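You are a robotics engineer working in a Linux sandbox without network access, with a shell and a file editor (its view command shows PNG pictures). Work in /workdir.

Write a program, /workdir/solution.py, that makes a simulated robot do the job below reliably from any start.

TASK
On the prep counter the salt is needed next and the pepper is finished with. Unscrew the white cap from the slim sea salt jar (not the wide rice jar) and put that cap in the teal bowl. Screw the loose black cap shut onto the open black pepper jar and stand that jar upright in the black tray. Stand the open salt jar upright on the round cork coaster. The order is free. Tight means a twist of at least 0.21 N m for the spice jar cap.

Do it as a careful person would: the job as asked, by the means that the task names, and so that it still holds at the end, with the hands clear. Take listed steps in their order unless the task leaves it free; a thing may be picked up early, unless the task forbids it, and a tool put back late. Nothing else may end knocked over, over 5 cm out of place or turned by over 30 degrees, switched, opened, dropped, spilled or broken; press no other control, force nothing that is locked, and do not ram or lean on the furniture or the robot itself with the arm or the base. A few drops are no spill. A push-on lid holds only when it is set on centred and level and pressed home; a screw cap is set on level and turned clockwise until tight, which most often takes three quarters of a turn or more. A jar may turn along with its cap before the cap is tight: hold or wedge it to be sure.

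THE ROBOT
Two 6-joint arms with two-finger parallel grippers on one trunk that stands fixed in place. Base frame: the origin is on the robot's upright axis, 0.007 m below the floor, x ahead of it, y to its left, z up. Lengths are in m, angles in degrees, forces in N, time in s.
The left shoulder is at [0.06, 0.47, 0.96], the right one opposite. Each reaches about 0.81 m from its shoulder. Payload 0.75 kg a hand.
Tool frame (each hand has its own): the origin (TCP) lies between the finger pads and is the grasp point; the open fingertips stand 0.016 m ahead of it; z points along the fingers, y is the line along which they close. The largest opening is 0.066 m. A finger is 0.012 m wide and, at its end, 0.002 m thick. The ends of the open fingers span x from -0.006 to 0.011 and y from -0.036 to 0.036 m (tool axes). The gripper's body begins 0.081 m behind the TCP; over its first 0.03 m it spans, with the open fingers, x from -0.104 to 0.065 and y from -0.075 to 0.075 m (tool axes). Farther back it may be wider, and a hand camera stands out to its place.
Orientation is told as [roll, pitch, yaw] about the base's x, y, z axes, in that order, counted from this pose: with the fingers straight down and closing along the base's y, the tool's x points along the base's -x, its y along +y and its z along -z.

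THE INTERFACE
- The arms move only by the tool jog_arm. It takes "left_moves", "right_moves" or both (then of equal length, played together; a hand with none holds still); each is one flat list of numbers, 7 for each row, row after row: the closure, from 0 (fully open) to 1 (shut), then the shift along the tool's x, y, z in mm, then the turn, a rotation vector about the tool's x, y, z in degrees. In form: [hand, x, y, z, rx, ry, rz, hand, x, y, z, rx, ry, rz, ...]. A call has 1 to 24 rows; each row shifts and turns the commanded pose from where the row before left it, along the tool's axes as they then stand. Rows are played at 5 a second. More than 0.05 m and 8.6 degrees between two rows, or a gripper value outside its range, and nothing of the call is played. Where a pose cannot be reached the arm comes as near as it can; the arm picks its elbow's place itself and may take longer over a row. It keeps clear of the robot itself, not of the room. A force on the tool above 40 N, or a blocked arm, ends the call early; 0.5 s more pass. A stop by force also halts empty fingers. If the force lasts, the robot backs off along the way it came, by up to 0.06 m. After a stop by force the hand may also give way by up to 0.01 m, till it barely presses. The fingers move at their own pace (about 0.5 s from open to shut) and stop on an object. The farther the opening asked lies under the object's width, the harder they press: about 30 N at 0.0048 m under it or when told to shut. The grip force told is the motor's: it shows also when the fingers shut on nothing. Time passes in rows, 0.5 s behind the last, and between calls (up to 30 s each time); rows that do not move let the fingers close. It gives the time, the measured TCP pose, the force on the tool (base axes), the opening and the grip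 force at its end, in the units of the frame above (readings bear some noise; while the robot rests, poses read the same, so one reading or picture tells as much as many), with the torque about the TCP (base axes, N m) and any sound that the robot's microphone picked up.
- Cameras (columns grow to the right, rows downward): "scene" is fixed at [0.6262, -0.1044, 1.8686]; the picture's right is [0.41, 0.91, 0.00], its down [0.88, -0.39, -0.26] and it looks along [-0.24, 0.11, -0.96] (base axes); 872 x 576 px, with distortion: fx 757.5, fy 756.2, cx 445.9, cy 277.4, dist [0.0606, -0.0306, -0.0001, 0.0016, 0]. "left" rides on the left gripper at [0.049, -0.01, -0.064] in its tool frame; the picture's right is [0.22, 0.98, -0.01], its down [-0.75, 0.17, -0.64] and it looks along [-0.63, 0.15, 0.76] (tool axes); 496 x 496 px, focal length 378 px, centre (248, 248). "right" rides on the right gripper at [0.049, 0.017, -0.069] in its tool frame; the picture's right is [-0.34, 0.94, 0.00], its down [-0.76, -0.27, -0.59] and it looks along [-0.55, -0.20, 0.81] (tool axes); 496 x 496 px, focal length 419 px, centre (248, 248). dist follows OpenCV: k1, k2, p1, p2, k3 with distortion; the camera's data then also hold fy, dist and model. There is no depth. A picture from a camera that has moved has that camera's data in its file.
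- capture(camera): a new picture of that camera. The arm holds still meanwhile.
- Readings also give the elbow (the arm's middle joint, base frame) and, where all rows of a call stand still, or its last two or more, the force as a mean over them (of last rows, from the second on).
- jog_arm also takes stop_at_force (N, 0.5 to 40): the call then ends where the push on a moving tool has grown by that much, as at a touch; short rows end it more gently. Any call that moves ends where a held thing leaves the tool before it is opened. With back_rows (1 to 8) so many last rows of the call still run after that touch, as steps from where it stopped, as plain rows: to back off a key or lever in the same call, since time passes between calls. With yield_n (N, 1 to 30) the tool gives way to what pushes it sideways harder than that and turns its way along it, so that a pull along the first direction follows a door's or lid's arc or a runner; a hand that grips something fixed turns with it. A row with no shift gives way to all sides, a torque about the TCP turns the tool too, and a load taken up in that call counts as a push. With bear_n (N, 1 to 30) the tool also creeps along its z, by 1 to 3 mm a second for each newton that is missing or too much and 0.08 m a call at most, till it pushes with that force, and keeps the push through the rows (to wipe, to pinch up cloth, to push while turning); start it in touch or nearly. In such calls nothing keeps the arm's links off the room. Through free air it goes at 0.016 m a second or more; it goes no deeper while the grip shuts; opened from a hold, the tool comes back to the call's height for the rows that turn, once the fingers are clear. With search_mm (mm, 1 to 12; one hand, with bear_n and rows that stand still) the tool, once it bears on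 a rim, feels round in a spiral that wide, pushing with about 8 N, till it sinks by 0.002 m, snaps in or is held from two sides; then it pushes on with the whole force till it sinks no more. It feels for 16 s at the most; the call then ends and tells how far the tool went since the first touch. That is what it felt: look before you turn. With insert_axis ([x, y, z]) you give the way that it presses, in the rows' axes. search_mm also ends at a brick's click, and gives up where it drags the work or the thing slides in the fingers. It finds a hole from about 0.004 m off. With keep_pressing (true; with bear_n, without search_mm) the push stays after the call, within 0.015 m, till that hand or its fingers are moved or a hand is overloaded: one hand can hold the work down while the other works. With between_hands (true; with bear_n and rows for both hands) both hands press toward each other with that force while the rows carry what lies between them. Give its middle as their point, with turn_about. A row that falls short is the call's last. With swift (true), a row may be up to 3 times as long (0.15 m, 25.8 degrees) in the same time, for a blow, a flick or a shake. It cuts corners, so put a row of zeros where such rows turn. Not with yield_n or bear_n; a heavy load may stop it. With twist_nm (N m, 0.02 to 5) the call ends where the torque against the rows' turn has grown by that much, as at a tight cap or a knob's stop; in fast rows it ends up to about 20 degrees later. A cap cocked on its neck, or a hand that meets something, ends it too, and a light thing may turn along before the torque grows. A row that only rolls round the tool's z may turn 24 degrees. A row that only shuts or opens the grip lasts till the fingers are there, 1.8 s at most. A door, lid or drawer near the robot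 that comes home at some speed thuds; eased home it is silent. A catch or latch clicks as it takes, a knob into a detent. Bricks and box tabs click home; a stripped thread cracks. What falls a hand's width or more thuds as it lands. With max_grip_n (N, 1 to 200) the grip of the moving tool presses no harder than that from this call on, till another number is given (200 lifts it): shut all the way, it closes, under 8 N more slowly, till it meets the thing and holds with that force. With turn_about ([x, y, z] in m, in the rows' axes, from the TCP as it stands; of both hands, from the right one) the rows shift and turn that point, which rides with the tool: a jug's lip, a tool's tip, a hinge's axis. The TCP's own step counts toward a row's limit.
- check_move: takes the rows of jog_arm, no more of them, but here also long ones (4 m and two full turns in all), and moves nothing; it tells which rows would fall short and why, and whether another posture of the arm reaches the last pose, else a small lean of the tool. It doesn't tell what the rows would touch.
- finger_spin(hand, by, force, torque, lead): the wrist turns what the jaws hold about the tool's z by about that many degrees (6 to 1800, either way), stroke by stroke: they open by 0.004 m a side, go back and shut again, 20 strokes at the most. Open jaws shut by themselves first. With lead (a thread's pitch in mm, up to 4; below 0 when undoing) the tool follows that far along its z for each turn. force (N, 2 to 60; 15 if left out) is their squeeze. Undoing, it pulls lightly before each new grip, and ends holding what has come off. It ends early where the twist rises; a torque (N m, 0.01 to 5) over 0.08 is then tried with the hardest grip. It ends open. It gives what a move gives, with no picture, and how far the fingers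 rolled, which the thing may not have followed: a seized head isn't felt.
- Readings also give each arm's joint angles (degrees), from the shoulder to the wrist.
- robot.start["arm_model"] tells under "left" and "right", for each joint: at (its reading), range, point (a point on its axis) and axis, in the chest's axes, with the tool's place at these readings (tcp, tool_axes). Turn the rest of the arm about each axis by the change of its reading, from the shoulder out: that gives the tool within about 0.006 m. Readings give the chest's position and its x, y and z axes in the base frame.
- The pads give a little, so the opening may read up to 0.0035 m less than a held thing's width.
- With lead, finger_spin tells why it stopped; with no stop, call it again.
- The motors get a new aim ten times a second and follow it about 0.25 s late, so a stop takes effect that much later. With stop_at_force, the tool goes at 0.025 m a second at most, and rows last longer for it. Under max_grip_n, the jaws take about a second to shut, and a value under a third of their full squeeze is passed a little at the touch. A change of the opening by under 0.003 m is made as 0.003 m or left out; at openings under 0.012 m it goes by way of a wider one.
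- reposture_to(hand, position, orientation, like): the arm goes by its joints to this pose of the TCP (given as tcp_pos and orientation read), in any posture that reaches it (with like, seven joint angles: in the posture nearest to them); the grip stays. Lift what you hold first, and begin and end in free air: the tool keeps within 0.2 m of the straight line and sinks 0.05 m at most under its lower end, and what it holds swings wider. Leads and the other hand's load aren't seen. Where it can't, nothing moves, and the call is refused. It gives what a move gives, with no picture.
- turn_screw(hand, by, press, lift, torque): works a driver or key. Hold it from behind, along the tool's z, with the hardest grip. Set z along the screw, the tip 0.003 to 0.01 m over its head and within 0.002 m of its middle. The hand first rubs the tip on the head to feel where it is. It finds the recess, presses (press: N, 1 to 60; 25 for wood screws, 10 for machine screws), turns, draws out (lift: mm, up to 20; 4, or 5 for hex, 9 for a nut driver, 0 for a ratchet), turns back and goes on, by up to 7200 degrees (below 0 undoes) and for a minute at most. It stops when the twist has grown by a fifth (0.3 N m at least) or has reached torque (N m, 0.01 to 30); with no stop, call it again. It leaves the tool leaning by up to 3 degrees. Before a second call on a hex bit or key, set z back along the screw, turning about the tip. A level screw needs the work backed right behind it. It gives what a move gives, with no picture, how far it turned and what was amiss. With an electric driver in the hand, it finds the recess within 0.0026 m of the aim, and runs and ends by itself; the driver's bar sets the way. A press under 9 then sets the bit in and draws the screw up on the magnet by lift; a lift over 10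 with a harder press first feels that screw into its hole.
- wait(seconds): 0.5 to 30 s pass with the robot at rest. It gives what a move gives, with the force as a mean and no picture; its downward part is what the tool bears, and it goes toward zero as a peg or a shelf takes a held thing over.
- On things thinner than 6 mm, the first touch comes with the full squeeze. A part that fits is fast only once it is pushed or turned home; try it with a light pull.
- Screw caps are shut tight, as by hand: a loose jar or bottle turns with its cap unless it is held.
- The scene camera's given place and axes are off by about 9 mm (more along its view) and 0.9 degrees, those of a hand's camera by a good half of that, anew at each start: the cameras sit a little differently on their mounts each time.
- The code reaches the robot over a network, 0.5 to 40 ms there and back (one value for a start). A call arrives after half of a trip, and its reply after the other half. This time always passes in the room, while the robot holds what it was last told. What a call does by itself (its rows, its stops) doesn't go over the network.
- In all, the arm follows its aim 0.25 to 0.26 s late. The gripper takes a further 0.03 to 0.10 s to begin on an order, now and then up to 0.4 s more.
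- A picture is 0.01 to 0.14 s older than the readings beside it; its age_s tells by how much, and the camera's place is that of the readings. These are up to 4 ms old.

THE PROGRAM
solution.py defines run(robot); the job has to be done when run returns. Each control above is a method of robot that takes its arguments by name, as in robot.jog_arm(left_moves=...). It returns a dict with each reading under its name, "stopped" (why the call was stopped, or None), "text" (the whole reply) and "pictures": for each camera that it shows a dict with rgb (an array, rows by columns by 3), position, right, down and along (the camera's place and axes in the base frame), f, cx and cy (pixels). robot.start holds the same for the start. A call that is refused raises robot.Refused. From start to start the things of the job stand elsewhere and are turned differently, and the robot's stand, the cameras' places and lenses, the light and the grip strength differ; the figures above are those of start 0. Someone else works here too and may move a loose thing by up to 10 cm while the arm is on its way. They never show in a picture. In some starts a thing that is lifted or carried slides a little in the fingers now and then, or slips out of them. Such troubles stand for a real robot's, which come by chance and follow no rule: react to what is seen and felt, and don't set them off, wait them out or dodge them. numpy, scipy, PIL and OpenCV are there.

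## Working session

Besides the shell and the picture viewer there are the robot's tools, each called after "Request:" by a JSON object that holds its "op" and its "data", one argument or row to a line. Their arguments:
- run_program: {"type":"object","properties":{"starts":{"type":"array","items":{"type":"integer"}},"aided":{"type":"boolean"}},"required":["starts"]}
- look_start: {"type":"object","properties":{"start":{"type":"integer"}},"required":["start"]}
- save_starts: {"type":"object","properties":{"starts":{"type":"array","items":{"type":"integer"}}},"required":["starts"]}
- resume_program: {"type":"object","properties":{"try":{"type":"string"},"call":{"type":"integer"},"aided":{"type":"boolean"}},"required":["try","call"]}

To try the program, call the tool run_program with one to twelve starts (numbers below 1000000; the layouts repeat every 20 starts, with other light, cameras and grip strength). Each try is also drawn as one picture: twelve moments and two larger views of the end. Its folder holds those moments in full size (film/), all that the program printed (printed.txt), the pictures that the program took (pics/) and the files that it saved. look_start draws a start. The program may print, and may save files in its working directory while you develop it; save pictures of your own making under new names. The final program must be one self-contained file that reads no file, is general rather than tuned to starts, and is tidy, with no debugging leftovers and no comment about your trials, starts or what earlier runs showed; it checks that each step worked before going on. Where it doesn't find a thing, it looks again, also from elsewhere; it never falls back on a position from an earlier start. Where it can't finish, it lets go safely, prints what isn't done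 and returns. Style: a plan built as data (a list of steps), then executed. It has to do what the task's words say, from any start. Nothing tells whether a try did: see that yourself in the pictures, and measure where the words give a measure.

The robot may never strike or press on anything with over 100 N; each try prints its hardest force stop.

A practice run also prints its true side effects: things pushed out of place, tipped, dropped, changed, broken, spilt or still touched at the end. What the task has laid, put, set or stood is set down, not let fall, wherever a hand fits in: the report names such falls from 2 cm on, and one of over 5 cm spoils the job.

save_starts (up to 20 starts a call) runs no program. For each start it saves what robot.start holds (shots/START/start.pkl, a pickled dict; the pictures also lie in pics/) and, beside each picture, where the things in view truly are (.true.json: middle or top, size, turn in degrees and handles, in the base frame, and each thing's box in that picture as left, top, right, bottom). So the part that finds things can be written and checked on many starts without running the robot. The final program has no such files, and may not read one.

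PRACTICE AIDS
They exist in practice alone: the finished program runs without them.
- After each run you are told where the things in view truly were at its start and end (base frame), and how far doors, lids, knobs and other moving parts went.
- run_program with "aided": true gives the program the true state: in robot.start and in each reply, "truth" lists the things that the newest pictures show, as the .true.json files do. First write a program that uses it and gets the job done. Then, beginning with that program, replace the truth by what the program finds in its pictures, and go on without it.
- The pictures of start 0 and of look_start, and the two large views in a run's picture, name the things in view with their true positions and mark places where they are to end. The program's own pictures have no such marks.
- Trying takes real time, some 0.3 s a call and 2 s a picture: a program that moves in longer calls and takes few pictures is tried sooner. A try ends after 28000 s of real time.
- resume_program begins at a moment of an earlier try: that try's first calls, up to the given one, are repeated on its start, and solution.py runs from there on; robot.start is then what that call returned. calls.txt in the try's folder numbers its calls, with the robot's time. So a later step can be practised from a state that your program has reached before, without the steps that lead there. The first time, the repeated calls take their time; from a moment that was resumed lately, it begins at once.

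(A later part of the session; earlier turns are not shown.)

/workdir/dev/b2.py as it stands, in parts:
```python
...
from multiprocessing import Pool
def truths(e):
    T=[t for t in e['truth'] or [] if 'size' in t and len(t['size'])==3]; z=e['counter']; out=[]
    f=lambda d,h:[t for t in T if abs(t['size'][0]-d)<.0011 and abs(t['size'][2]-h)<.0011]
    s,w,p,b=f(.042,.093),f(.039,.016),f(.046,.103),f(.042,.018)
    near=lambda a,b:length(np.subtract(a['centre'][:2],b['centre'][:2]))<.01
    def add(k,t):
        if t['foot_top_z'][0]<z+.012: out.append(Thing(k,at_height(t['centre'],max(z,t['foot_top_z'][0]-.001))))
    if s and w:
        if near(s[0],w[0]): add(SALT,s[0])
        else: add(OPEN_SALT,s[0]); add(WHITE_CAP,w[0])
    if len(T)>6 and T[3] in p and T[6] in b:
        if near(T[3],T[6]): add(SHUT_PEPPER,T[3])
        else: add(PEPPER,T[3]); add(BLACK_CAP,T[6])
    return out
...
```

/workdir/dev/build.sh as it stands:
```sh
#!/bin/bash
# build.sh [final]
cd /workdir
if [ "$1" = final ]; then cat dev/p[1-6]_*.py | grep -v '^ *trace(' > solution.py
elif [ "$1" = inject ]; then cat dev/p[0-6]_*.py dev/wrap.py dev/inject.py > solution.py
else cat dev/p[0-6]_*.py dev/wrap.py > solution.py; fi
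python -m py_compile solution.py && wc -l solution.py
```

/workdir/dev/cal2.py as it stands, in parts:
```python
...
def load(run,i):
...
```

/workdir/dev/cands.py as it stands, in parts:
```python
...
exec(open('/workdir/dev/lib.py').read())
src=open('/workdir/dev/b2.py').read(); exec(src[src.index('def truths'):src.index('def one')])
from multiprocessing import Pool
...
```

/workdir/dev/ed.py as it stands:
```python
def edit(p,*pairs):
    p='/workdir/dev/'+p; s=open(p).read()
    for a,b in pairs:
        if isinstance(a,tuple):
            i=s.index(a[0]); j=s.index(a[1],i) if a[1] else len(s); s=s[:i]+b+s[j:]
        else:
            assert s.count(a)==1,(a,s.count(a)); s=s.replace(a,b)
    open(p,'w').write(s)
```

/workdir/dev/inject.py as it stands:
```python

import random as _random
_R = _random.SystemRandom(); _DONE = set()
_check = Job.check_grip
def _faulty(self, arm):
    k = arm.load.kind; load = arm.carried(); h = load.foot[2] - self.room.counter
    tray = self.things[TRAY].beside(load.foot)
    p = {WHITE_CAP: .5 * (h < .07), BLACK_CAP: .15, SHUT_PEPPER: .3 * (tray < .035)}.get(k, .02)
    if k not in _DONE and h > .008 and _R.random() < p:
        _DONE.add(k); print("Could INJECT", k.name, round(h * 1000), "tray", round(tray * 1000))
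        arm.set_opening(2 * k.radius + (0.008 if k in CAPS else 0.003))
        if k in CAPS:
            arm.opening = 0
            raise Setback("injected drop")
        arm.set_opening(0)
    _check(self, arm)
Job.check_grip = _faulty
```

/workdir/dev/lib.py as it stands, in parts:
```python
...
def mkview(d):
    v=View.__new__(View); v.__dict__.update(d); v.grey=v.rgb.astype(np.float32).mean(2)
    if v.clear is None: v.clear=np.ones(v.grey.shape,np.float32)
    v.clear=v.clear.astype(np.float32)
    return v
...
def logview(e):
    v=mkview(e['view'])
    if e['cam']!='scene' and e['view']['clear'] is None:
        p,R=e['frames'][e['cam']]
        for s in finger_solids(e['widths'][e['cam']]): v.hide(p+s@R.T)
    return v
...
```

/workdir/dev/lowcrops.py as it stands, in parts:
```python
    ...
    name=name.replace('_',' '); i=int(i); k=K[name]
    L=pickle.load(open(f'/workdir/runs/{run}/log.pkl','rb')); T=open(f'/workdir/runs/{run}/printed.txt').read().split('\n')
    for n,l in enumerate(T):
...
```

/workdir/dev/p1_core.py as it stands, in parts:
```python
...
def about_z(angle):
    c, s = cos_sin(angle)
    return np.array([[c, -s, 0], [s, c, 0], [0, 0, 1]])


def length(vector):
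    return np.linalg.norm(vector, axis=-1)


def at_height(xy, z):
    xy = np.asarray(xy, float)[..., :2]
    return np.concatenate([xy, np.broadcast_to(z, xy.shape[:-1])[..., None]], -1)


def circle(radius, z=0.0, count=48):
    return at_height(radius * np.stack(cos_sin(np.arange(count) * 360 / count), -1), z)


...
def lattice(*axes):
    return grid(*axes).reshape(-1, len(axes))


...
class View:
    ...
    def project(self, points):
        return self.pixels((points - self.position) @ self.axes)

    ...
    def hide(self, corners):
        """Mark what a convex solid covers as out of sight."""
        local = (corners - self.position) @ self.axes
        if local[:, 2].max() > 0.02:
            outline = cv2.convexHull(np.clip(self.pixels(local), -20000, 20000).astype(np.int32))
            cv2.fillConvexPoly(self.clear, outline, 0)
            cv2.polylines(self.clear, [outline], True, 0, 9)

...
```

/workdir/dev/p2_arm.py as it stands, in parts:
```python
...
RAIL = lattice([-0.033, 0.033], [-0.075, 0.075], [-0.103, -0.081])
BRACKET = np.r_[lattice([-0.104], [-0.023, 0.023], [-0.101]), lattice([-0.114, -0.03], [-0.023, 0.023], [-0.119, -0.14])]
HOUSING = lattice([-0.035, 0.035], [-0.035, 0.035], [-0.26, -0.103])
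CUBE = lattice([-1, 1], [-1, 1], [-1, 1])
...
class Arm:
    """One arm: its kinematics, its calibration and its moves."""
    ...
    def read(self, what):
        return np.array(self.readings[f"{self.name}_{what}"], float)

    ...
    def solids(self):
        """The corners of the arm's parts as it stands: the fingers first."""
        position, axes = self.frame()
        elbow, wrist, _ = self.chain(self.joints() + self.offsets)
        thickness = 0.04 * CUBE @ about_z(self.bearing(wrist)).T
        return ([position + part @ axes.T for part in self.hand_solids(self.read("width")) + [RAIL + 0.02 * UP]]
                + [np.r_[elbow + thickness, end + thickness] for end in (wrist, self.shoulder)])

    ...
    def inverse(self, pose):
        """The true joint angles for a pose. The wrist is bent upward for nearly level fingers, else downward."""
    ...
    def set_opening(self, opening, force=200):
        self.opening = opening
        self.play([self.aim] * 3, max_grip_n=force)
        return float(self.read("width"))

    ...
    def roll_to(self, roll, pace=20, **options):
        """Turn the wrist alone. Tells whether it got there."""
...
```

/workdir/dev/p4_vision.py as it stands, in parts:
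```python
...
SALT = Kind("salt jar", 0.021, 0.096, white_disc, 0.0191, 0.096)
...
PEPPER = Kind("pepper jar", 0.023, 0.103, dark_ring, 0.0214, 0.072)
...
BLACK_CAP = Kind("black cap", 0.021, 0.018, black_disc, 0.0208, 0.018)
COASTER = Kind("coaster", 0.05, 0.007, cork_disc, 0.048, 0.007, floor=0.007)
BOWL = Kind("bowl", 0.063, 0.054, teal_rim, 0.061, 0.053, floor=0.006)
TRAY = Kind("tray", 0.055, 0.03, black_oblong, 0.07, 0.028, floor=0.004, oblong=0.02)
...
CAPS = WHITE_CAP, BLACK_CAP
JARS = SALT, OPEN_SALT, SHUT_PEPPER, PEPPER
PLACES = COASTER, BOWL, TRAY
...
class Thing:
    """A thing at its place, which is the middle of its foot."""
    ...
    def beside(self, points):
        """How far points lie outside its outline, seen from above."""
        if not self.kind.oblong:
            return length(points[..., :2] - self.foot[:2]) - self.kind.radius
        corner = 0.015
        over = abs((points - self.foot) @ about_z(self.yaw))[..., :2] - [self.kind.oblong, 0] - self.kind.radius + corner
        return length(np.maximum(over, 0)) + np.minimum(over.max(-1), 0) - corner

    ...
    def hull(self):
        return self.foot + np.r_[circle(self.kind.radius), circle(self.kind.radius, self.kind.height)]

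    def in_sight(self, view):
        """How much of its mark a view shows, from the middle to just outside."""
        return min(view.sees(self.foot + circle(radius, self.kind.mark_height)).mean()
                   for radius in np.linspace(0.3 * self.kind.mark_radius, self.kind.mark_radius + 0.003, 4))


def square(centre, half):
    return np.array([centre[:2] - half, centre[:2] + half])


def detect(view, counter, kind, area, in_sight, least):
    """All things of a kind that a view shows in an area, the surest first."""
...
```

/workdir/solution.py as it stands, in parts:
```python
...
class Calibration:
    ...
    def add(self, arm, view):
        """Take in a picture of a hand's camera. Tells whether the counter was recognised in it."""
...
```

View /workdir/runs/033_start60/film.png

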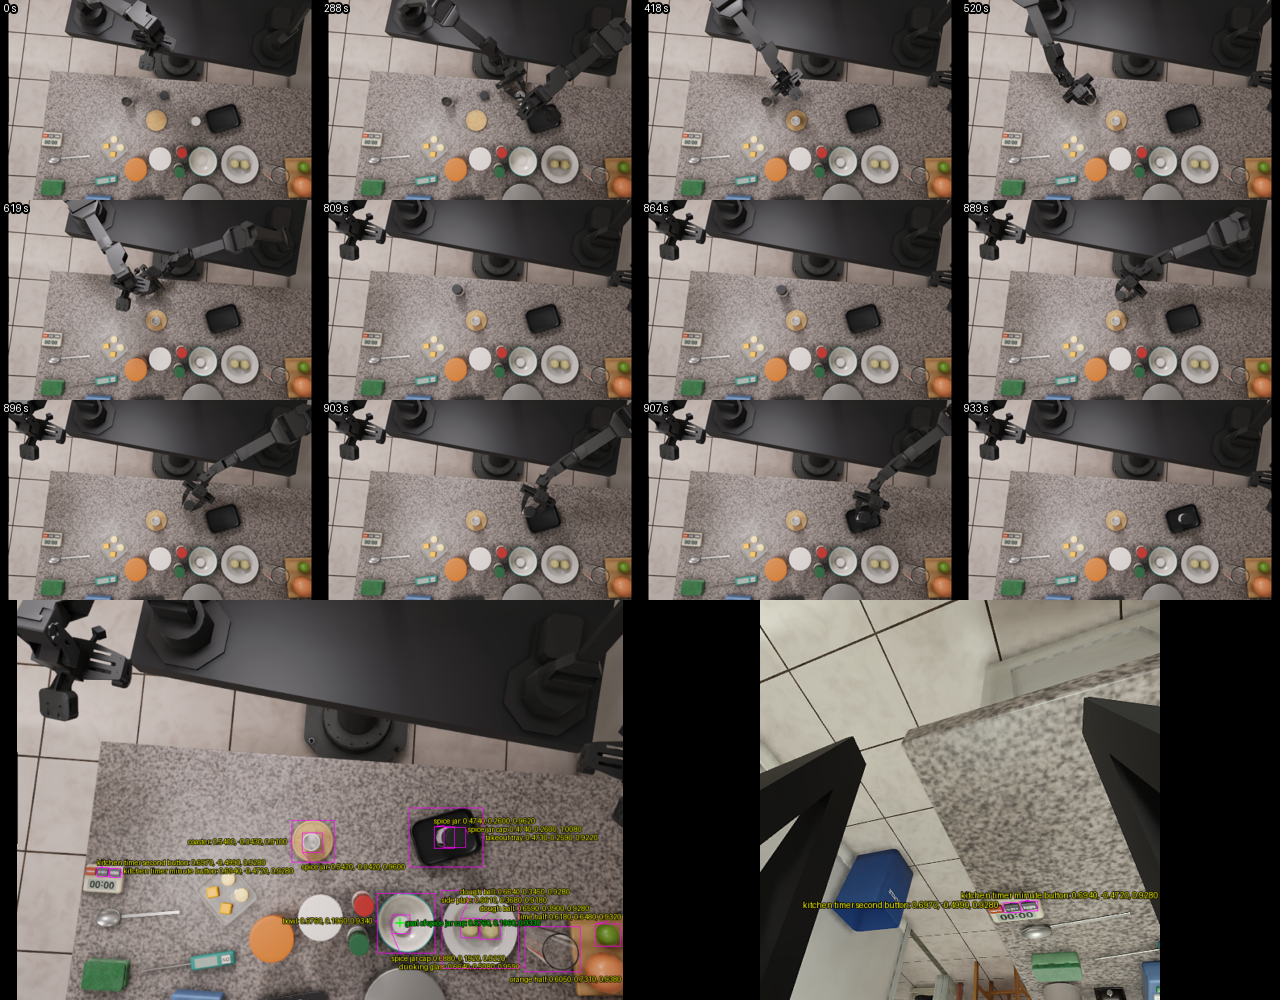

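```bash
cd /workdir && for d in runs/033_*; do echo "== ${d: -2} $(grep -- '-> twist' $d/printed.txt | wc -l) twists; seat tries $(awk '/\.seat /{f=1} /\.tighten /{f=0} f&&/\.descend P/' $d/printed.txt | wc -l)"; grep -- '-> twist' $d/printed.txt | sed -n '1p;$p' | sed 's/ *-> twist //; s/0\././g'; done; sed -n 1,170p dev/p3_calib.py
```

```text
== 57 5 twists; seat tries 3
[0 .5 .47 .44 .34 .24 .18 .05 -.02 .07 0 .06]
[0 .14 .31 .35 .4 .35 .77]
== 58 5 twists; seat tries 6
[0 .48 .35 .24 .18 .04 .04 .03 .02 .06 .05]
[0 .1 .26 .31 .4 .36 .58]
== 59 5 twists; seat tries 3
[0 .44 .36 .26 .2 .04 .02 -.01 .04 .02 .01]
[0 .13 .28 .33 .36 .37 .79]
== 60 5 twists; seat tries 11
[0 .38 .34 .29 .2 .03 .06 .05 .01 .07 .03]
[0 .07 .25 .29 .38 .39 .47]
== 61 5 twists; seat tries 3
[0 .43 .48 .37 .29 .18 0 0 .02 -.01 .02 .01]
[0 .08 .27 .32 .36 .34 .56]
== 62 5 twists; seat tries 7
[0 .48 .42 .35 .27 .16 .06 .04 -.03 .02 0 .01]
[0 .15 .27 .35 .42]
== 63 5 twists; seat tries 3
[0 .41 .35 .25 .14 0 .04 .05 -.01 -.03 .02]
[0 -.04 .04 .15 .28 .32 .35 .38 .34 .47]
== 64 5 twists; seat tries 3
[0 .46 .43 .32 .27 .16 .02 .03 .05 .01 .01 0]
[0 .13 .28 .35 .38 .43]
== 65 5 twists; seat tries 3
[0 .41 .33 .23 .2 .03 .01 .03 0 .03 .01]
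[0 .13 .26 .3 .39 .37 .94]
== 66 5 twists; seat tries 3
[0 .43 .37 .31 .22 .12 .08 .02 .04 .04 .05 -.04]
[0 .1 .28 .31 .38 .39 .4 .54]
== 67 5 twists; seat tries 4
[0 .37 .42 .39 .3 .24 .08 .05 -.03 .01 -.03 -.04]
[0 .11 .26 .32 .33 .36 .44]
== 68 5 twists; seat tries 3
[0 .42 .44 .38 .26 .19 -.02 -.01 .01 .02 -.01 -.02]
[0 .11 .3 .39 .39 .4 .79]
# ---------------------------------------------------------------- calibration

class Sighting:
    """Points of the counter that both the scene camera and a hand's camera show."""
    WOBBLE = np.array([0.0007] * 3 + [0.12] * 3)       # how far a hand's camera strays from any model
    BLUR = 0.025                                       # pixels, in the mean of all matches

    def __init__(self, arm, view, told, scene, points, pixels):
        self.arm, self.view, self.told, self.joints = arm, view, told, arm.joints()
        self.rays, self.pixels = (points - scene.position) @ scene.axes, pixels
        level = self.misses(points, view.position, view.axes)
        self.sway = np.array([self.misses(points, view.position + step[:3], turn(step[3:]) @ view.axes) - level
                              for step in np.diag(self.WOBBLE)]).T
        self.explain = np.linalg.solve(self.sway.T @ self.sway + np.eye(6), self.sway.T)

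    def misses(self, points, position, axes):
        misses = self.view.pixels((points - position) @ axes) - self.pixels
        return misses.ravel() / (self.BLUR * np.sqrt(len(points)))

    def errors(self, scene_frame, counter):
        """How far the camera is from where the model has it, then what is left in the pixels."""
        origin, rays = scene_frame[0], self.rays @ scene_frame[1].T
        camera = self.arm.camera_frame(self.told, self.joints)
        misses = self.misses(origin + rays * (counter - origin[2]) / rays[:, 2:], *camera)
        stray = self.explain @ misses
        return np.r_[stray, misses - self.sway @ stray]


class Calibration:
    """Finds the true joint angles, camera places and counter height.

    The hand cameras' pictures of the counter's speckles are matched to the scene
    camera's, and each hand camera is also set against its own fingers.
    """
    CELL = 0.0015
    PATCH = 10
    SCENE_SPREAD = [0.009, 0.009, 0.018, 0.7, 0.7, 0.7, 0.015]
    TCP_SPREAD = [0.002, 0.002, 0.005]
    MOUNT_SPREAD = [0.005] * 3 + [0.4] * 3
    ARM_SPREAD = [1.5, 0.5, 0.7, 3, 3, 3] + MOUNT_SPREAD + [0.015, 0.01, 0.003]
    # Where a hand takes its pictures: x, y towards its own side, z, dip, roll, skew.
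    STATIONS = [(0.45, 0.4, 1.08, 100, -50, 0), (0.3, 0.45, 1.12, 30, -160, 0), (0.44, 0.1, 1.13, 30, -130, -20),
                (0.4, -0.11, 1.13, 12, -130, 20), (0.34, 0.02, 1.08, 65, 0, 0), (0.36, -0.1, 1.13, 26, 130, 20),
                (0.4, 0.0, 1.13, 12, 130, -25), (0.42, 0.25, 1.13, 35, 110, 0), (0.3, 0.2, 1.09, 90, 60, 0),
                (0.36, 0.12, 1.08, 90, -20, 0)]

    def __init__(self, scene, arms):
        self.scene, self.arms = scene, arms
        self.plane = at_height(grid(np.arange(0.22, 0.82, self.CELL), np.arange(-0.6, 0.6, self.CELL)),
                               COUNTER_GUESS)
        self.speckles = self.texture(scene)
        self.sightings = []
        self.pictures = {arm: [] for arm in arms}
        self.fingers = {}
        self.scene_frame = scene.position, scene.axes
        self.counter = COUNTER_GUESS

    def texture(self, view):
        flat = view.unwarp(np.log(view.grey + 20), self.plane)
        return np.clip(cv2.GaussianBlur(flat, (0, 0), 0.8) - cv2.GaussianBlur(flat, (0, 0), 3), -0.15, 0.15)

    def match_patches(self, view, reach, least):
        """Points of the scene camera's counter, and the pixels at which a hand's view shows them."""
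        own, half = self.texture(view), self.PATCH
        padded = np.pad(self.speckles, reach)
        cells = grid(*[np.arange(half, size - half, half) for size in own.shape]).reshape(-1, 2)
        centres = view.project(self.plane[cells[:, 0], cells[:, 1]])
        shown = view.inside(centres, 20)
        points, pixels = [], []
        for (row, column), pixel in zip(cells[shown], centres[shown]):
            patch = own[row - half:row + half + 1, column - half:column + half + 1]
            if patch.std() < 0.012:
                continue
            area = padded[row - half:row + half + 2 * reach + 1, column - half:column + half + 2 * reach + 1]
            scores = cv2.matchTemplate(area, patch, cv2.TM_CCOEFF_NORMED)
            _, best, _, (j, i) = cv2.minMaxLoc(scores)
            if best > least and 0 < min(i, j) and max(i, j) < 2 * reach:
                low, high = scores[[i - 1, i], [j, j - 1]], scores[[i + 1, i], [j, j + 1]]
                shift = np.array([i, j]) - reach + (high - low) / (2 * (2 * best - low - high) + 1e-9)
                points.append(self.plane[row, column] + at_height(shift * self.CELL, 0))
                pixels.append(pixel)
        return np.array(points), np.array(pixels)

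    def add(self, arm, view):
        """Take in a picture of a hand's camera. Tells whether the counter was recognised in it."""
        told = view.position, view.axes
        self.pictures[arm].append(view)
        for reach, least, slack in ((40, 0.5, 2.0), (6, 0.6, 1.0), (3, 0.7, 0.5)):
            points, pixels = self.match_patches(view, reach, least)
            if len(points) < 10:
                return False
            _, good = cv2.findHomography(pixels, points[:, :2] / self.CELL, cv2.RANSAC, slack)
            if good is None or good.sum() < 10:
                return False
            points, pixels = points[good.ravel() > 0], pixels[good.ravel() > 0]
            spin, shift = cv2.solvePnPRefineLM(points, pixels, view.lens, view.distortion,
                                               cv2.Rodrigues(view.axes.T)[0],
                                               (-view.axes.T @ view.position).reshape(3, 1))
            view.axes = cv2.Rodrigues(spin)[0].T
            view.position = -view.axes @ shift.ravel()
        if len(points) < 40 or length(view.position - told[0]) > 0.1:
            return False
        self.sightings.append(Sighting(arm, view, told, self.scene, points, pixels))
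        return True

    @staticmethod
    def finger_outline(view, width, position, axes):
        """Pixels along the fingers' edges and their outward normals, for a camera at this mount."""
        one = FINGER_EDGES + [0, width / 2, 0]
        edges = np.concatenate([one * [1, -1, 1], one[:, ::-1]])
        share = np.linspace(0.15, 0.85, 10)[:, None]
        points = edges[:, :1] * (1 - share) + edges[:, 1:] * share
        pixels = view.pixels((points - position[..., None, None, :]) @ axes)
        normals = (pixels[..., -1:, ::-1] - pixels[..., :1, ::-1]) * [1, -1]
        return pixels, normals / length(normals)[..., None]

    def finger_errors(self, arm, mount_error):
        view, width, found, good = self.fingers[arm]
        pixels, normals = self.finger_outline(view, width, *arm.true_mount(mount_error))
        return soften(((found - pixels) * normals).sum(-1)[good] / 0.6)

    def find_fingers(self, arm):
        """Find the open fingers' edges in the blend of a hand's pictures."""
        view, width = self.pictures[arm][0], float(arm.read("width"))
        blend = cv2.GaussianBlur(np.mean([shot.grey for shot in self.pictures[arm]], 0), (0, 0), 1)
        shifts = grid(*[np.arange(-0.015, 0.0151, 0.0015)] * 3).reshape(-1, 3)
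        pixels, normals = self.finger_outline(view, width, arm.mount[0] + shifts, arm.mount[1])
        rise = sample(np.sqrt(blend), pixels + 5 * normals) - sample(np.sqrt(blend), pixels - 5 * normals)
        error = np.r_[shifts[np.clip(rise, -3, 3).mean((1, 2)).argmax()], 0, 0, 0]
        for reach in (9, 5, 3):
            pixels, normals = self.finger_outline(view, width, *arm.true_mount(error))
            found, rise = strongest_edges(blend, pixels, normals, reach)
            self.fingers[arm] = view, width, found, (rise > 10) & view.inside(found)
            error = least_squares(lambda e: np.r_[self.finger_errors(arm, e), e / self.MOUNT_SPREAD],
                                  error, x_scale=self.MOUNT_SPREAD).x
        return error

    def apply(self, values):
        self.scene_frame = self.scene.position + values[:3], turn(values[3:6]) @ self.scene.axes
        self.counter = COUNTER_GUESS + values[6]
        for arm, own in zip(self.arms, values[7:].reshape(len(self.arms), -1)):
            arm.offsets, arm.mount_error, arm.shift = np.split(own, [6, 12])

    def solve(self):
        """Fit everything to all the pictures, leaving out any that does not agree with the rest."""
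        spread = np.array(self.SCENE_SPREAD + self.ARM_SPREAD * len(self.arms))
        guess = np.concatenate([np.zeros(7)] + [np.pad(self.find_fingers(arm), (6, 3)) for arm in self.arms])

        def errors(scaled):
            self.apply(scaled * spread)
            return np.concatenate([scaled] + [arm.misreading() / self.TCP_SPREAD for arm in self.arms]
                                  + [self.finger_errors(arm, arm.mount_error) for arm in self.arms]
                                  + [each.errors(self.scene_frame, self.counter) for each in self.sightings])

        while all(sum(each.arm is arm for each in self.sightings) >= 4 for arm in self.arms):
            self.apply(least_squares(errors, guess / spread, method="lm", ftol=1e-4).x * spread)
            misfits = [length(each.errors(self.scene_frame, self.counter)[:6]) for each in self.sightings]
            if max(misfits) < 6:
                return
            del self.sightings[int(np.argmax(misfits))]
        raise Setback("the hand cameras did not recognise the counter")
```

```bash
cd /workdir && cat dev/seatchk.py; python dev/seatchk.py runs/033_* 2>&1 | cut -c1-220 | head -60
```

```text
exec(open('/workdir/dev/lib.py').read())
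import re
for run in sys.argv[1:]:
    L=pickle.load(open(run+'/log.pkl','rb')); T=open(run+'/printed.txt').read().split('\n')
    n=[i for i,l in enumerate(T) if '.seat' in l][0]; vec=lambda l,k=0:np.array(re.findall(r'\[([^\]\[]*)\]',l)[k].split(),float)
    goal=vec(T[n]); arm=T[n].split('.seat ')[1].split()[0]
    i=int([l for l in T[:n] if re.match(r' *view \d+ scene',l)][-1].split()[1]); e=L[i]; p,R=e['frames'][arm]
    jar=min(e['truth'],key=lambda t:length(np.array(t.get('centre',[9,9,9]))*1000-goal+[0,0,57])); cap=min(e['truth'],key=lambda t:length(np.array(t.get('centre',[9,9,9]))-p))
    zs=[]
    for k,l in enumerate(T[n:]):
        if 'set_opening' in l: break
        if '-> descend' in l: zs.append(vec(T[n+k-1])[2])
    pk=[i for i,l in enumerate(T[:n]) if 'set_opening 0' in l and l.rstrip().endswith(' 0')][-1]
    print(run[-11:],'goal-jar',goal[:2]-np.array(jar['centre'][:2])*1000,'tilt',jar['tilt'],'cap in tool',(R.T@(cap['centre']-p)*1000).round(1),'pick err',vec(T[pk-1]),vec(T[pk+2]),np.array(zs))
033_start57 goal-jar [0.3 0. ] tilt 0 cap in tool [0.6 0.3 7.9] pick err [0.2 0.1 0. ] [ 0.3  0.3 -0.3] [1.8]
033_start58 goal-jar [ 0.3 -1.1] tilt 1 cap in tool [ 1.2 -0.6  9.4] pick err [-1.  -1.1  0. ] [-0.9 -1.   0. ] [13.7 13.8  2.5]
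033_start59 goal-jar [ 0.5 -1. ] tilt 0 cap in tool [0.7 2.1 9.7] pick err [ 0.6 -0.2  0. ] [ 0.8 -0.1 -0. ] [1.9]
033_start60 goal-jar [0.2 0.7] tilt 0 cap in tool [-2.2 -1.4 11.1] pick err [0.4 0.1 0. ] [ 0.4 -0.  -0.1] [15.1 15.4 15.5 14.8  5.6]
033_start61 goal-jar [-0.2  0.6] tilt 0 cap in tool [-0.  -0.9  9.9] pick err [-0.2  0.4  0. ] [-0.2  0.2 -0.4] [1.9]
033_start62 goal-jar [-0.2 -2.1] tilt 0 cap in tool [-0.2  1.3  8.7] pick err [ 0.1 -0.2  0. ] [ 0.2 -0.2 -0.4] [12.4 12.5 12.4 12.2  0.9]
033_start63 goal-jar [0.2 0.3] tilt 0 cap in tool [ 0.4 -1.2  9.2] pick err [0.3 0.3 0. ] [ 0.4  0.3 -0.3] [2.2]
033_start64 goal-jar [ 0.3 -1. ] tilt 0 cap in tool [-0.3  0.1  9.2] pick err [-0.1  0.1  0. ] [ 0.7  0.2 -0.1] [0.8]
033_start65 goal-jar [-0.3 -1.5] tilt 0 cap in tool [-0.9  1.5  9.4] pick err [-0.1  0.   0. ] [-0.2  0.  -0.2] [1.3]
033_start66 goal-jar [-0.4  1.1] tilt 0 cap in tool [-0.2 -1.5  8.5] pick err [0.6 0.2 0. ] [ 0.7  0.2 -0.3] [1.2]
033_start67 goal-jar [0.4 0.2] tilt 0 cap in tool [ 0.7 -0.3  8.3] pick err [0.1 0.1 0. ] [ 0.5  0.3 -0.1] [1.]
033_start68 goal-jar [-0.1  0.5] tilt 0 cap in tool [ 0.1 -0.6  9.6] pick err [-0.7 -0.6  0. ] [-0.8 -0.7 -0.1] [1.9]
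```

```bash
cd /workdir && grep -l "1200\.\] 90/0/0" runs/0[23]*/printed.txt; cat > dev/t.py <<'EOF'
exec(open('/workdir/dev/lib.py').read())
S=pickle.load(open('/workdir/dev/scenes100.pkl','rb'))
KS=((BLACK_CAP,6),(SALT,0),(PEPPER,3),(COASTER,5),(BOWL,2),(TRAY,4)); R=[]; P=[]
for i,(d,z,T) in S.items():
    v=mkview(d); v.clear[:]=1; size=np.array(v.grey.shape[::-1]); r=[]
    for k,j in KS:
        u=v.project(at_height(T[j]['centre'],z)+circle(k.mark_radius,k.mark_height)); r.append(min(u.min(),(size-u).min()))
    # cap hidden behind a jar?
    for k,j in KS[1:3]: v.hide(Thing(k,at_height(T[j]['centre'],z)).hull())
    r.append(Thing(BLACK_CAP,at_height(T[6]['centre'],z)).in_sight(v))
    R.append(r); P.append(v.position)
R=np.array(R); print(np.sort(R,0)[:4]); print(np.percentile(P,[0,5,50,95,100],axis=0))
EOF
python dev/t.py
```

```text
runs/027_start27/printed.txt
runs/027_start31/printed.txt
runs/029_start49/printed.txt
runs/029_start50/printed.txt
runs/029_start53/printed.txt
[[114.99 119.85  50.3   73.61   1.43  37.9    1.  ]
 [155.74 127.75  54.76  91.55  15.99  49.54   1.  ]
 [161.37 144.31  63.79  92.52  29.24  53.06   1.  ]
 [165.54 154.17  68.97  94.41  31.46  59.14   1.  ]]
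[[ 0.1  -0.43  1.79]
 [ 0.3  -0.29  1.81]
 [ 0.51 -0.06  1.9 ]
 [ 0.69  0.14  2.23]
 [ 0.71  0.39  2.36]]
```

```bash
cd /workdir && cat > dev/thome.py <<'EOF'
exec(open('/workdir/dev/lib.py').read())
S=pickle.load(open('/workdir/dev/scenes100.pkl','rb'))
KS=((BLACK_CAP,6),(SALT,0),(PEPPER,3),(COASTER,5),(BOWL,2),(TRAY,4))
class Rb: pass
for i,(d,z,T) in S.items():
    v=mkview(d); v.clear[:]=1; rb=Rb(); rb.start=pickle.load(open(f'/workdir/shots/{i}/start.pkl','rb'))
    for n in('right','left'):
        a=Arm(rb,n,dict(rb.start)); q=a.inverse(a.home); a.joints=lambda q=q:q
        for s in a.solids(): v.hide(s)
    r=[Thing(k,at_height(T[j]['centre'],z)).in_sight(v) for k,j in KS]
    if min(r)<.98 or v.position[0]<.3 or abs(v.position[1])>.3 or v.position[2]>2.25: print(i,v.position,np.array(r),'mm/px %.2f'%(length(v.position-[.45,0,z])/v.lens[0,0]*1000))
# hand views at the lookouts
src=open('/workdir/dev/b2.py').read(); exec(src[src.index('def truths'):src.index('def one')])
import re
for run in '027_start27 027_start31 029_start49 029_start50 029_start53'.split():
    L=pickle.load(open(f'/workdir/runs/{run}/log.pkl','rb')); n=0
    for i,e in enumerate(L):
        if e['cam']=='scene': last=e; continue
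        if e['frames'][e['cam']][0][2]<1.15 or n>=8: continue
        n+=1; v=logview(e); z=e['counter']; out=[]
        for k in CAPS+JARS+PLACES:
            for t in detect(v,z,k,square(v.position,.33),.8,.5):
                near=min([q for q in last['truth']+e['truth'] if 'centre' in q],key=lambda q:length(q['centre'][:2]-t.foot[:2])); dd=length(near['centre'][:2]-t.foot[:2])*1000
                if t.foot[0]>.3 and (t.score>.65 or dd<12): out.append('%s %.2f->%s %d'%(k.name[:9],t.score,near['name'][-7:],dd))
        print(run[-2:],i,'; '.join(out))
EOF
python dev/thome.py
```

```text
6 [0.54 0.01 1.85] [1.   1.   1.   1.   0.88 1.  ] mm/px 1.57
11 [ 0.71 -0.09  2.36] [1. 1. 1. 1. 1. 1.] mm/px 1.93
14 [ 0.35 -0.12  2.28] [1. 1. 1. 1. 1. 1.] mm/px 1.77
15 [0.26 0.09 1.9 ] [1. 1. 1. 1. 1. 1.] mm/px 1.31
18 [ 0.29 -0.01  1.97] [1. 1. 1. 1. 1. 1.] mm/px 1.83
21 [0.33 0.39 1.92] [1. 1. 1. 1. 1. 1.] mm/px 1.88
29 [ 0.6  -0.4   2.13] [1. 1. 1. 1. 1. 1.] mm/px 1.68
1007 [0.29 0.16 1.9 ] [1. 1. 1. 1. 1. 1.] mm/px 1.53
1014 [ 0.25 -0.04  1.91] [1. 1. 1. 1. 1. 1.] mm/px 1.35
1019 [ 0.37 -0.35  1.81] [1. 1. 1. 1. 1. 1.] mm/px 1.30
1034 [ 0.3  -0.07  1.84] [1. 1. 1. 1. 1. 1.] mm/px 1.71
1043 [0.51 0.23 2.29] [1. 1. 1. 1. 1. 1.] mm/px 1.83
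1056 [ 0.68 -0.32  2.13] [1. 1. 1. 1. 1. 1.] mm/px 1.69
1057 [ 0.1  -0.17  2.3 ] [1. 1. 1. 1. 1. 1.] mm/px 1.84
1058 [ 0.57 -0.43  2.23] [1. 1. 1. 1. 1. 1.] mm/px 1.80
27 81 open salt 0.92->ice jar 9; coaster 0.77->coaster 3
27 82 open salt 0.74->ice jar 6; coaster 0.77->coaster 2
27 83 
27 84 
27 85 open salt 0.79->ice jar 8; coaster 0.80->coaster 6
27 86 open salt 0.86->ice jar 9; coaster 0.74->coaster 5
27 87 
27 88 white cap 0.94->jar cap 7; bowl 0.96->bowl 1
31 41 black cap 0.98->jar cap 1; open salt 0.92->ice jar 7; pepper ja 0.68->ice jar 1; coaster 0.72->coaster 3
49 153 salt jar 0.72->jar cap 69; open salt 0.83->ice jar 4; coaster 0.68->coaster 4
49 154 white cap 0.92->jar cap 6; salt jar 0.73->ice jar 51; bowl 0.71->bowl 6
49 155 open salt 0.75->ice jar 9; coaster 0.73->coaster 2
49 156 open salt 0.85->ice jar 5; coaster 0.70->coaster 1
49 157 white cap 0.98->jar cap 4; pepper ja 0.71->ice jar 71; pepper ja 0.68->ice jar 80; tray 0.85->ut tray 4
49 158 white cap 1.00->jar cap 3; pepper ja 0.67->ice jar 63
49 159 
49 160 white cap 1.00->jar cap 4
50 112 open salt 1.00->ice jar 9; coaster 0.78->coaster 1
50 113 open salt 0.79->ice jar 8; coaster 0.77->coaster 0
50 114 
50 115 
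50 116 open salt 0.96->ice jar 6; coaster 0.71->coaster 4; tray 1.00->ut tray 2
50 117 white cap 0.88->jar cap 7; open salt 0.98->ice jar 4; coaster 0.70->coaster 3
50 118 
50 119 white cap 0.88->jar cap 5; bowl 0.97->bowl 5
53 135 open salt 0.95->ice jar 7; coaster 0.71->coaster 3
53 136 white cap 0.50->jar cap 6; open salt 0.62->ice jar 6; coaster 0.68->coaster 3; bowl 0.69->bowl 2
53 137 
53 138 
53 139 white cap 0.76->ice jar 12; shut pepp 0.66->ut tray 10; coaster 0.67->ice jar 5; tray 0.88->ut tray 3
53 140 white cap 0.91->jar cap 6; open salt 0.88->ice jar 9
53 141 
53 142 
```

```bash
cd /workdir && dev/build.sh final && awk 'length>120{print FILENAME": "FNR": "length}' solution.py; python -m pyflakes solution.py 2>&1 | head; python - <<'EOF'
import ast,re,collections
s=open('/workdir/solution.py').read(); t=ast.parse(s)
names=set()
for n in ast.walk(t):
    if isinstance(n,(ast.FunctionDef,ast.ClassDef)): names.add(n.name)
    if isinstance(n,ast.Name) and isinstance(n.ctx,ast.Store): names.add(n.id)
    if isinstance(n,ast.Attribute) and isinstance(n.ctx,ast.Store): names.add(n.attr)
    if isinstance(n,ast.arg): names.add(n.arg)
    if isinstance(n,ast.alias): names.add(n.asname or n.name)
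print([n for n in names if len(re.findall(r'\b'+n+r'\b',s))<2])
for f in ast.walk(t):
    if isinstance(f,ast.FunctionDef):
        used={n.id for n in ast.walk(f) if isinstance(n,ast.Name) and isinstance(n.ctx,ast.Load)}
        un=[a.arg for a in f.args.args if a.arg not in used and a.arg!='self']+[n.id for n in ast.walk(f) if isinstance(n,ast.Name) and isinstance(n.ctx,ast.Store) and n.id not in used and n.id!='_']
        if un: print(f.name,un)
EOF
grep -n "options\b" solution.py | head -20; grep -n "set_opening(.*,\|roll_to(.*,\|calibration.add\|\.add(" solution.py; grep -n "#" solution.py | grep -v -- "-----" | cut -c1-170
```

```text
1760 solution.py
solution.py: 179: 121
solution.py: 874: 121
python3.13: No module named pyflakes
['__bool__', 'run']
has_become ['jar', 'cap']
is_tight ['jar', 'cap']
362:    def play(self, aims, **options):
371:            if not self.call(self.robot.jog_arm, **{f"{self.name}_moves": [float(v) for v in rows]}, **options):
375:    def advance(self, changes, trim=0.0, **options):
382:        return self.play(aims[1:] + aims[-1:], **options)
508:    def roll_to(self, roll, pace=20, **options):
513:        return self.advance([change] * count, **options)
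1204:def cheapest(options):
1205:    return min([Option(), *options], key=lambda option: option.cost)
1271:        others, options = self.room.others(thing.kind), []
1277:                    options.append(Option(cost + 0.5 * length(foot - thing.foot), arm, poses[0]))
1278:        return cheapest(options)
1318:        options = []
1327:                    options.append(Option(cost + strain(holder, hold, others), holder, hold))
1328:        return cheapest(options)
214:        self.told_shoulder = np.add(robot.start["arm_model"][name]["point"][1], readings["chest position"])
489:    def set_opening(self, opening, force=200):
508:    def roll_to(self, roll, pace=20, **options):
1031:                calibration.add(arm, self.capture(arm.name))
1601:            turner.roll_to(turner.goal.roll + way * step, pace=5)
1603:        turner.roll_to(turner.goal.roll - way * WRIST_GIVE * max(twists[-1], 0))
1642:            turner.roll_to(end, pace=10)
17:ELBOW = np.array([0.0596, 0.0, 0.3])        # seen from the shoulder, upper arm upright
22:COMPLIANCE = 13.0                           # degrees that a joint gives for each N on a lever of 1 m a degree
23:JOINT_PLAY = np.array([0.12, 0.95, 0.28, 0.1, 0.22, 0.1])   # friction's share of a joint's lag
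24:WRIST_FRICTION = 0.08                       # N m that a turning wrist reads with nothing against it
25:WRIST_GIVE = 4.0                            # degrees by which it trails for each N m
26:EASY_STRETCH = 0.53                         # of the wrist; beyond it friction reads as a large force
29:LEAST_DIP = 24.0                            # of a hand that reaches down for a thing
30:HOLDING_DIP = 12.0                          # of a hand that holds a jar under the other hand
31:NIMBLE_JOINTS = [0, 4]                      # waist and wrist, which follow small changes best
32:COUNTER_GUESS = 0.9                         # where the search for the counter's height begins
34:# The three outline edges of a finger near its tip: tool axes, y counted from the pad.
115:        self.clear = np.ones(self.grey.shape, np.float32)    # 0 where the robot hides the room
215:        self.shift = np.zeros(3)            # the shoulder's true place less the one that is told
216:        self.offsets = np.zeros(6)          # true joint angles less those that are read
217:        self.mount_error = np.zeros(6)      # the camera's true shift and turn on its bracket
219:        self.heading = np.zeros(6)          # the way that each joint last went
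224:        self.load = None                    # what it carries, with the foot in tool axes
225:        self.grip = None                    # the pose in which it took that
226:        self.last_look = None               # its camera's view of that, and where it then was
520:    WOBBLE = np.array([0.0007] * 3 + [0.12] * 3)       # how far a hand's camera strays from any model
521:    BLUR = 0.025                                       # pixels, in the mean of all matches
556:    # Where a hand takes its pictures: x, y towards its own side, z, dip, roll, skew.
715:        self.in_sight = 1.0         # the least share of a reading's samples that were in sight
820:    floor: float = 0.0      # how high things stand that are put in or on it
821:    oblong: float = 0.0     # by how much half of its length exceeds half of its width
845:# The edges that a close look from above shows: radius, height, the angles round the
846:# thing from the camera's side, and 1 where it is brighter outside or -1 where inside.
979:    spread = np.array([0.004, 0.004, 0.002, 0.005])     # of the place, and of the size as a share
1021:        self.wary = True        # whether a thing counts as gone when a part view does not show it
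1180:# Ways to grip a thing: dip, roll, skew.
1213:    lowest = np.dot([lens[0] + 0.018, lens[2] - 0.017], cos_sin(dip)) + 0.006     # keeps the camera off the counter
1247:    HANDLING = 0.5          # the cost of picking a thing up at all
1248:    CLEARANCE = 0.015       # under a load on its way
1400:    STROKE = 40.0           # how far a hand turns a cap to each side of mid stroke
1401:    LEAD = 0.0007           # how far the thread carries a cap in a stroke
1402:    PRESS = 10.0            # N on a cap, which help to keep its jar from turning
1403:    TIGHT = 0.42            # N m as read; the wrist reads high, and 0.21 must be certain
1404:    FIRM = 0.32             # enough where the jar begins to turn along
1412:        self.hold = None        # the option by which a hand is holding a jar steady
1757:    for step in PLAN + PLAN:        # the second round takes up whatever is left or has come undone
```

```bash
cd /workdir && python - <<'EOF'
exec(open('/workdir/dev/ed.py').read())
edit('p2_arm.py',
('''BRACKET = np.r_[lattice([-0.104], [-0.023, 0.023], [-0.101]), lattice(''','''BRACKET = np.r_[lattice([-0.104], [-0.023, 0.023], [-0.101]),
                lattice('''),
('def play(self, aims, **options):','def play(self, aims):'),
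('for v in rows]}, **options):','for v in rows]}):'),
('def advance(self, changes, trim=0.0, **options):','def advance(self, changes, trim=0.0):'),
('aims[-1:], **options)','aims[-1:])'),
('def set_opening(self, opening, force=200):','def set_opening(self, opening):'),
('self.play([self.aim] * 3, max_grip_n=force)','self.play([self.aim] * 3)'),
('''    def roll_to(self, roll, pace=20, **options):
        """Turn the wrist alone. Tells whether it got there."""''','''    def roll_to(self, roll, pace=20):
        """Turn the wrist alone, `pace` degrees a row."""'''),
('return self.advance([change] * count, **options)','self.advance([change] * count)'))
edit('p3_calib.py',
('''"""Take in a picture of a hand's camera. Tells whether the counter was recognised in it."""''','''"""Take in a picture of a hand's camera; it gives a sighting if the counter is recognised in it."""'''),
('''            if len(points) < 10:
                return False''','''            if len(points) < 10:
                return'''),
('''good.sum() < 10:
                return False''','''good.sum() < 10:
                return'''),
('''> 0.1:
            return False''','''> 0.1:
            return'''),
('''points, pixels))
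        return True
''','''points, pixels))
'''))
edit('p4_vision.py',
('''        corner = 0.015
        over = abs((points - self.foot) @ about_z(self.yaw))[..., :2] - [self.kind.oblong, 0] - self.kind.radius + corner
''','''        corner, local = 0.015, (points - self.foot) @ about_z(self.yaw)
        over = abs(local[..., :2]) - [self.kind.oblong, 0] - self.kind.radius + corner
'''))
EOF
dev/build.sh
```

```text
1850 solution.py
```

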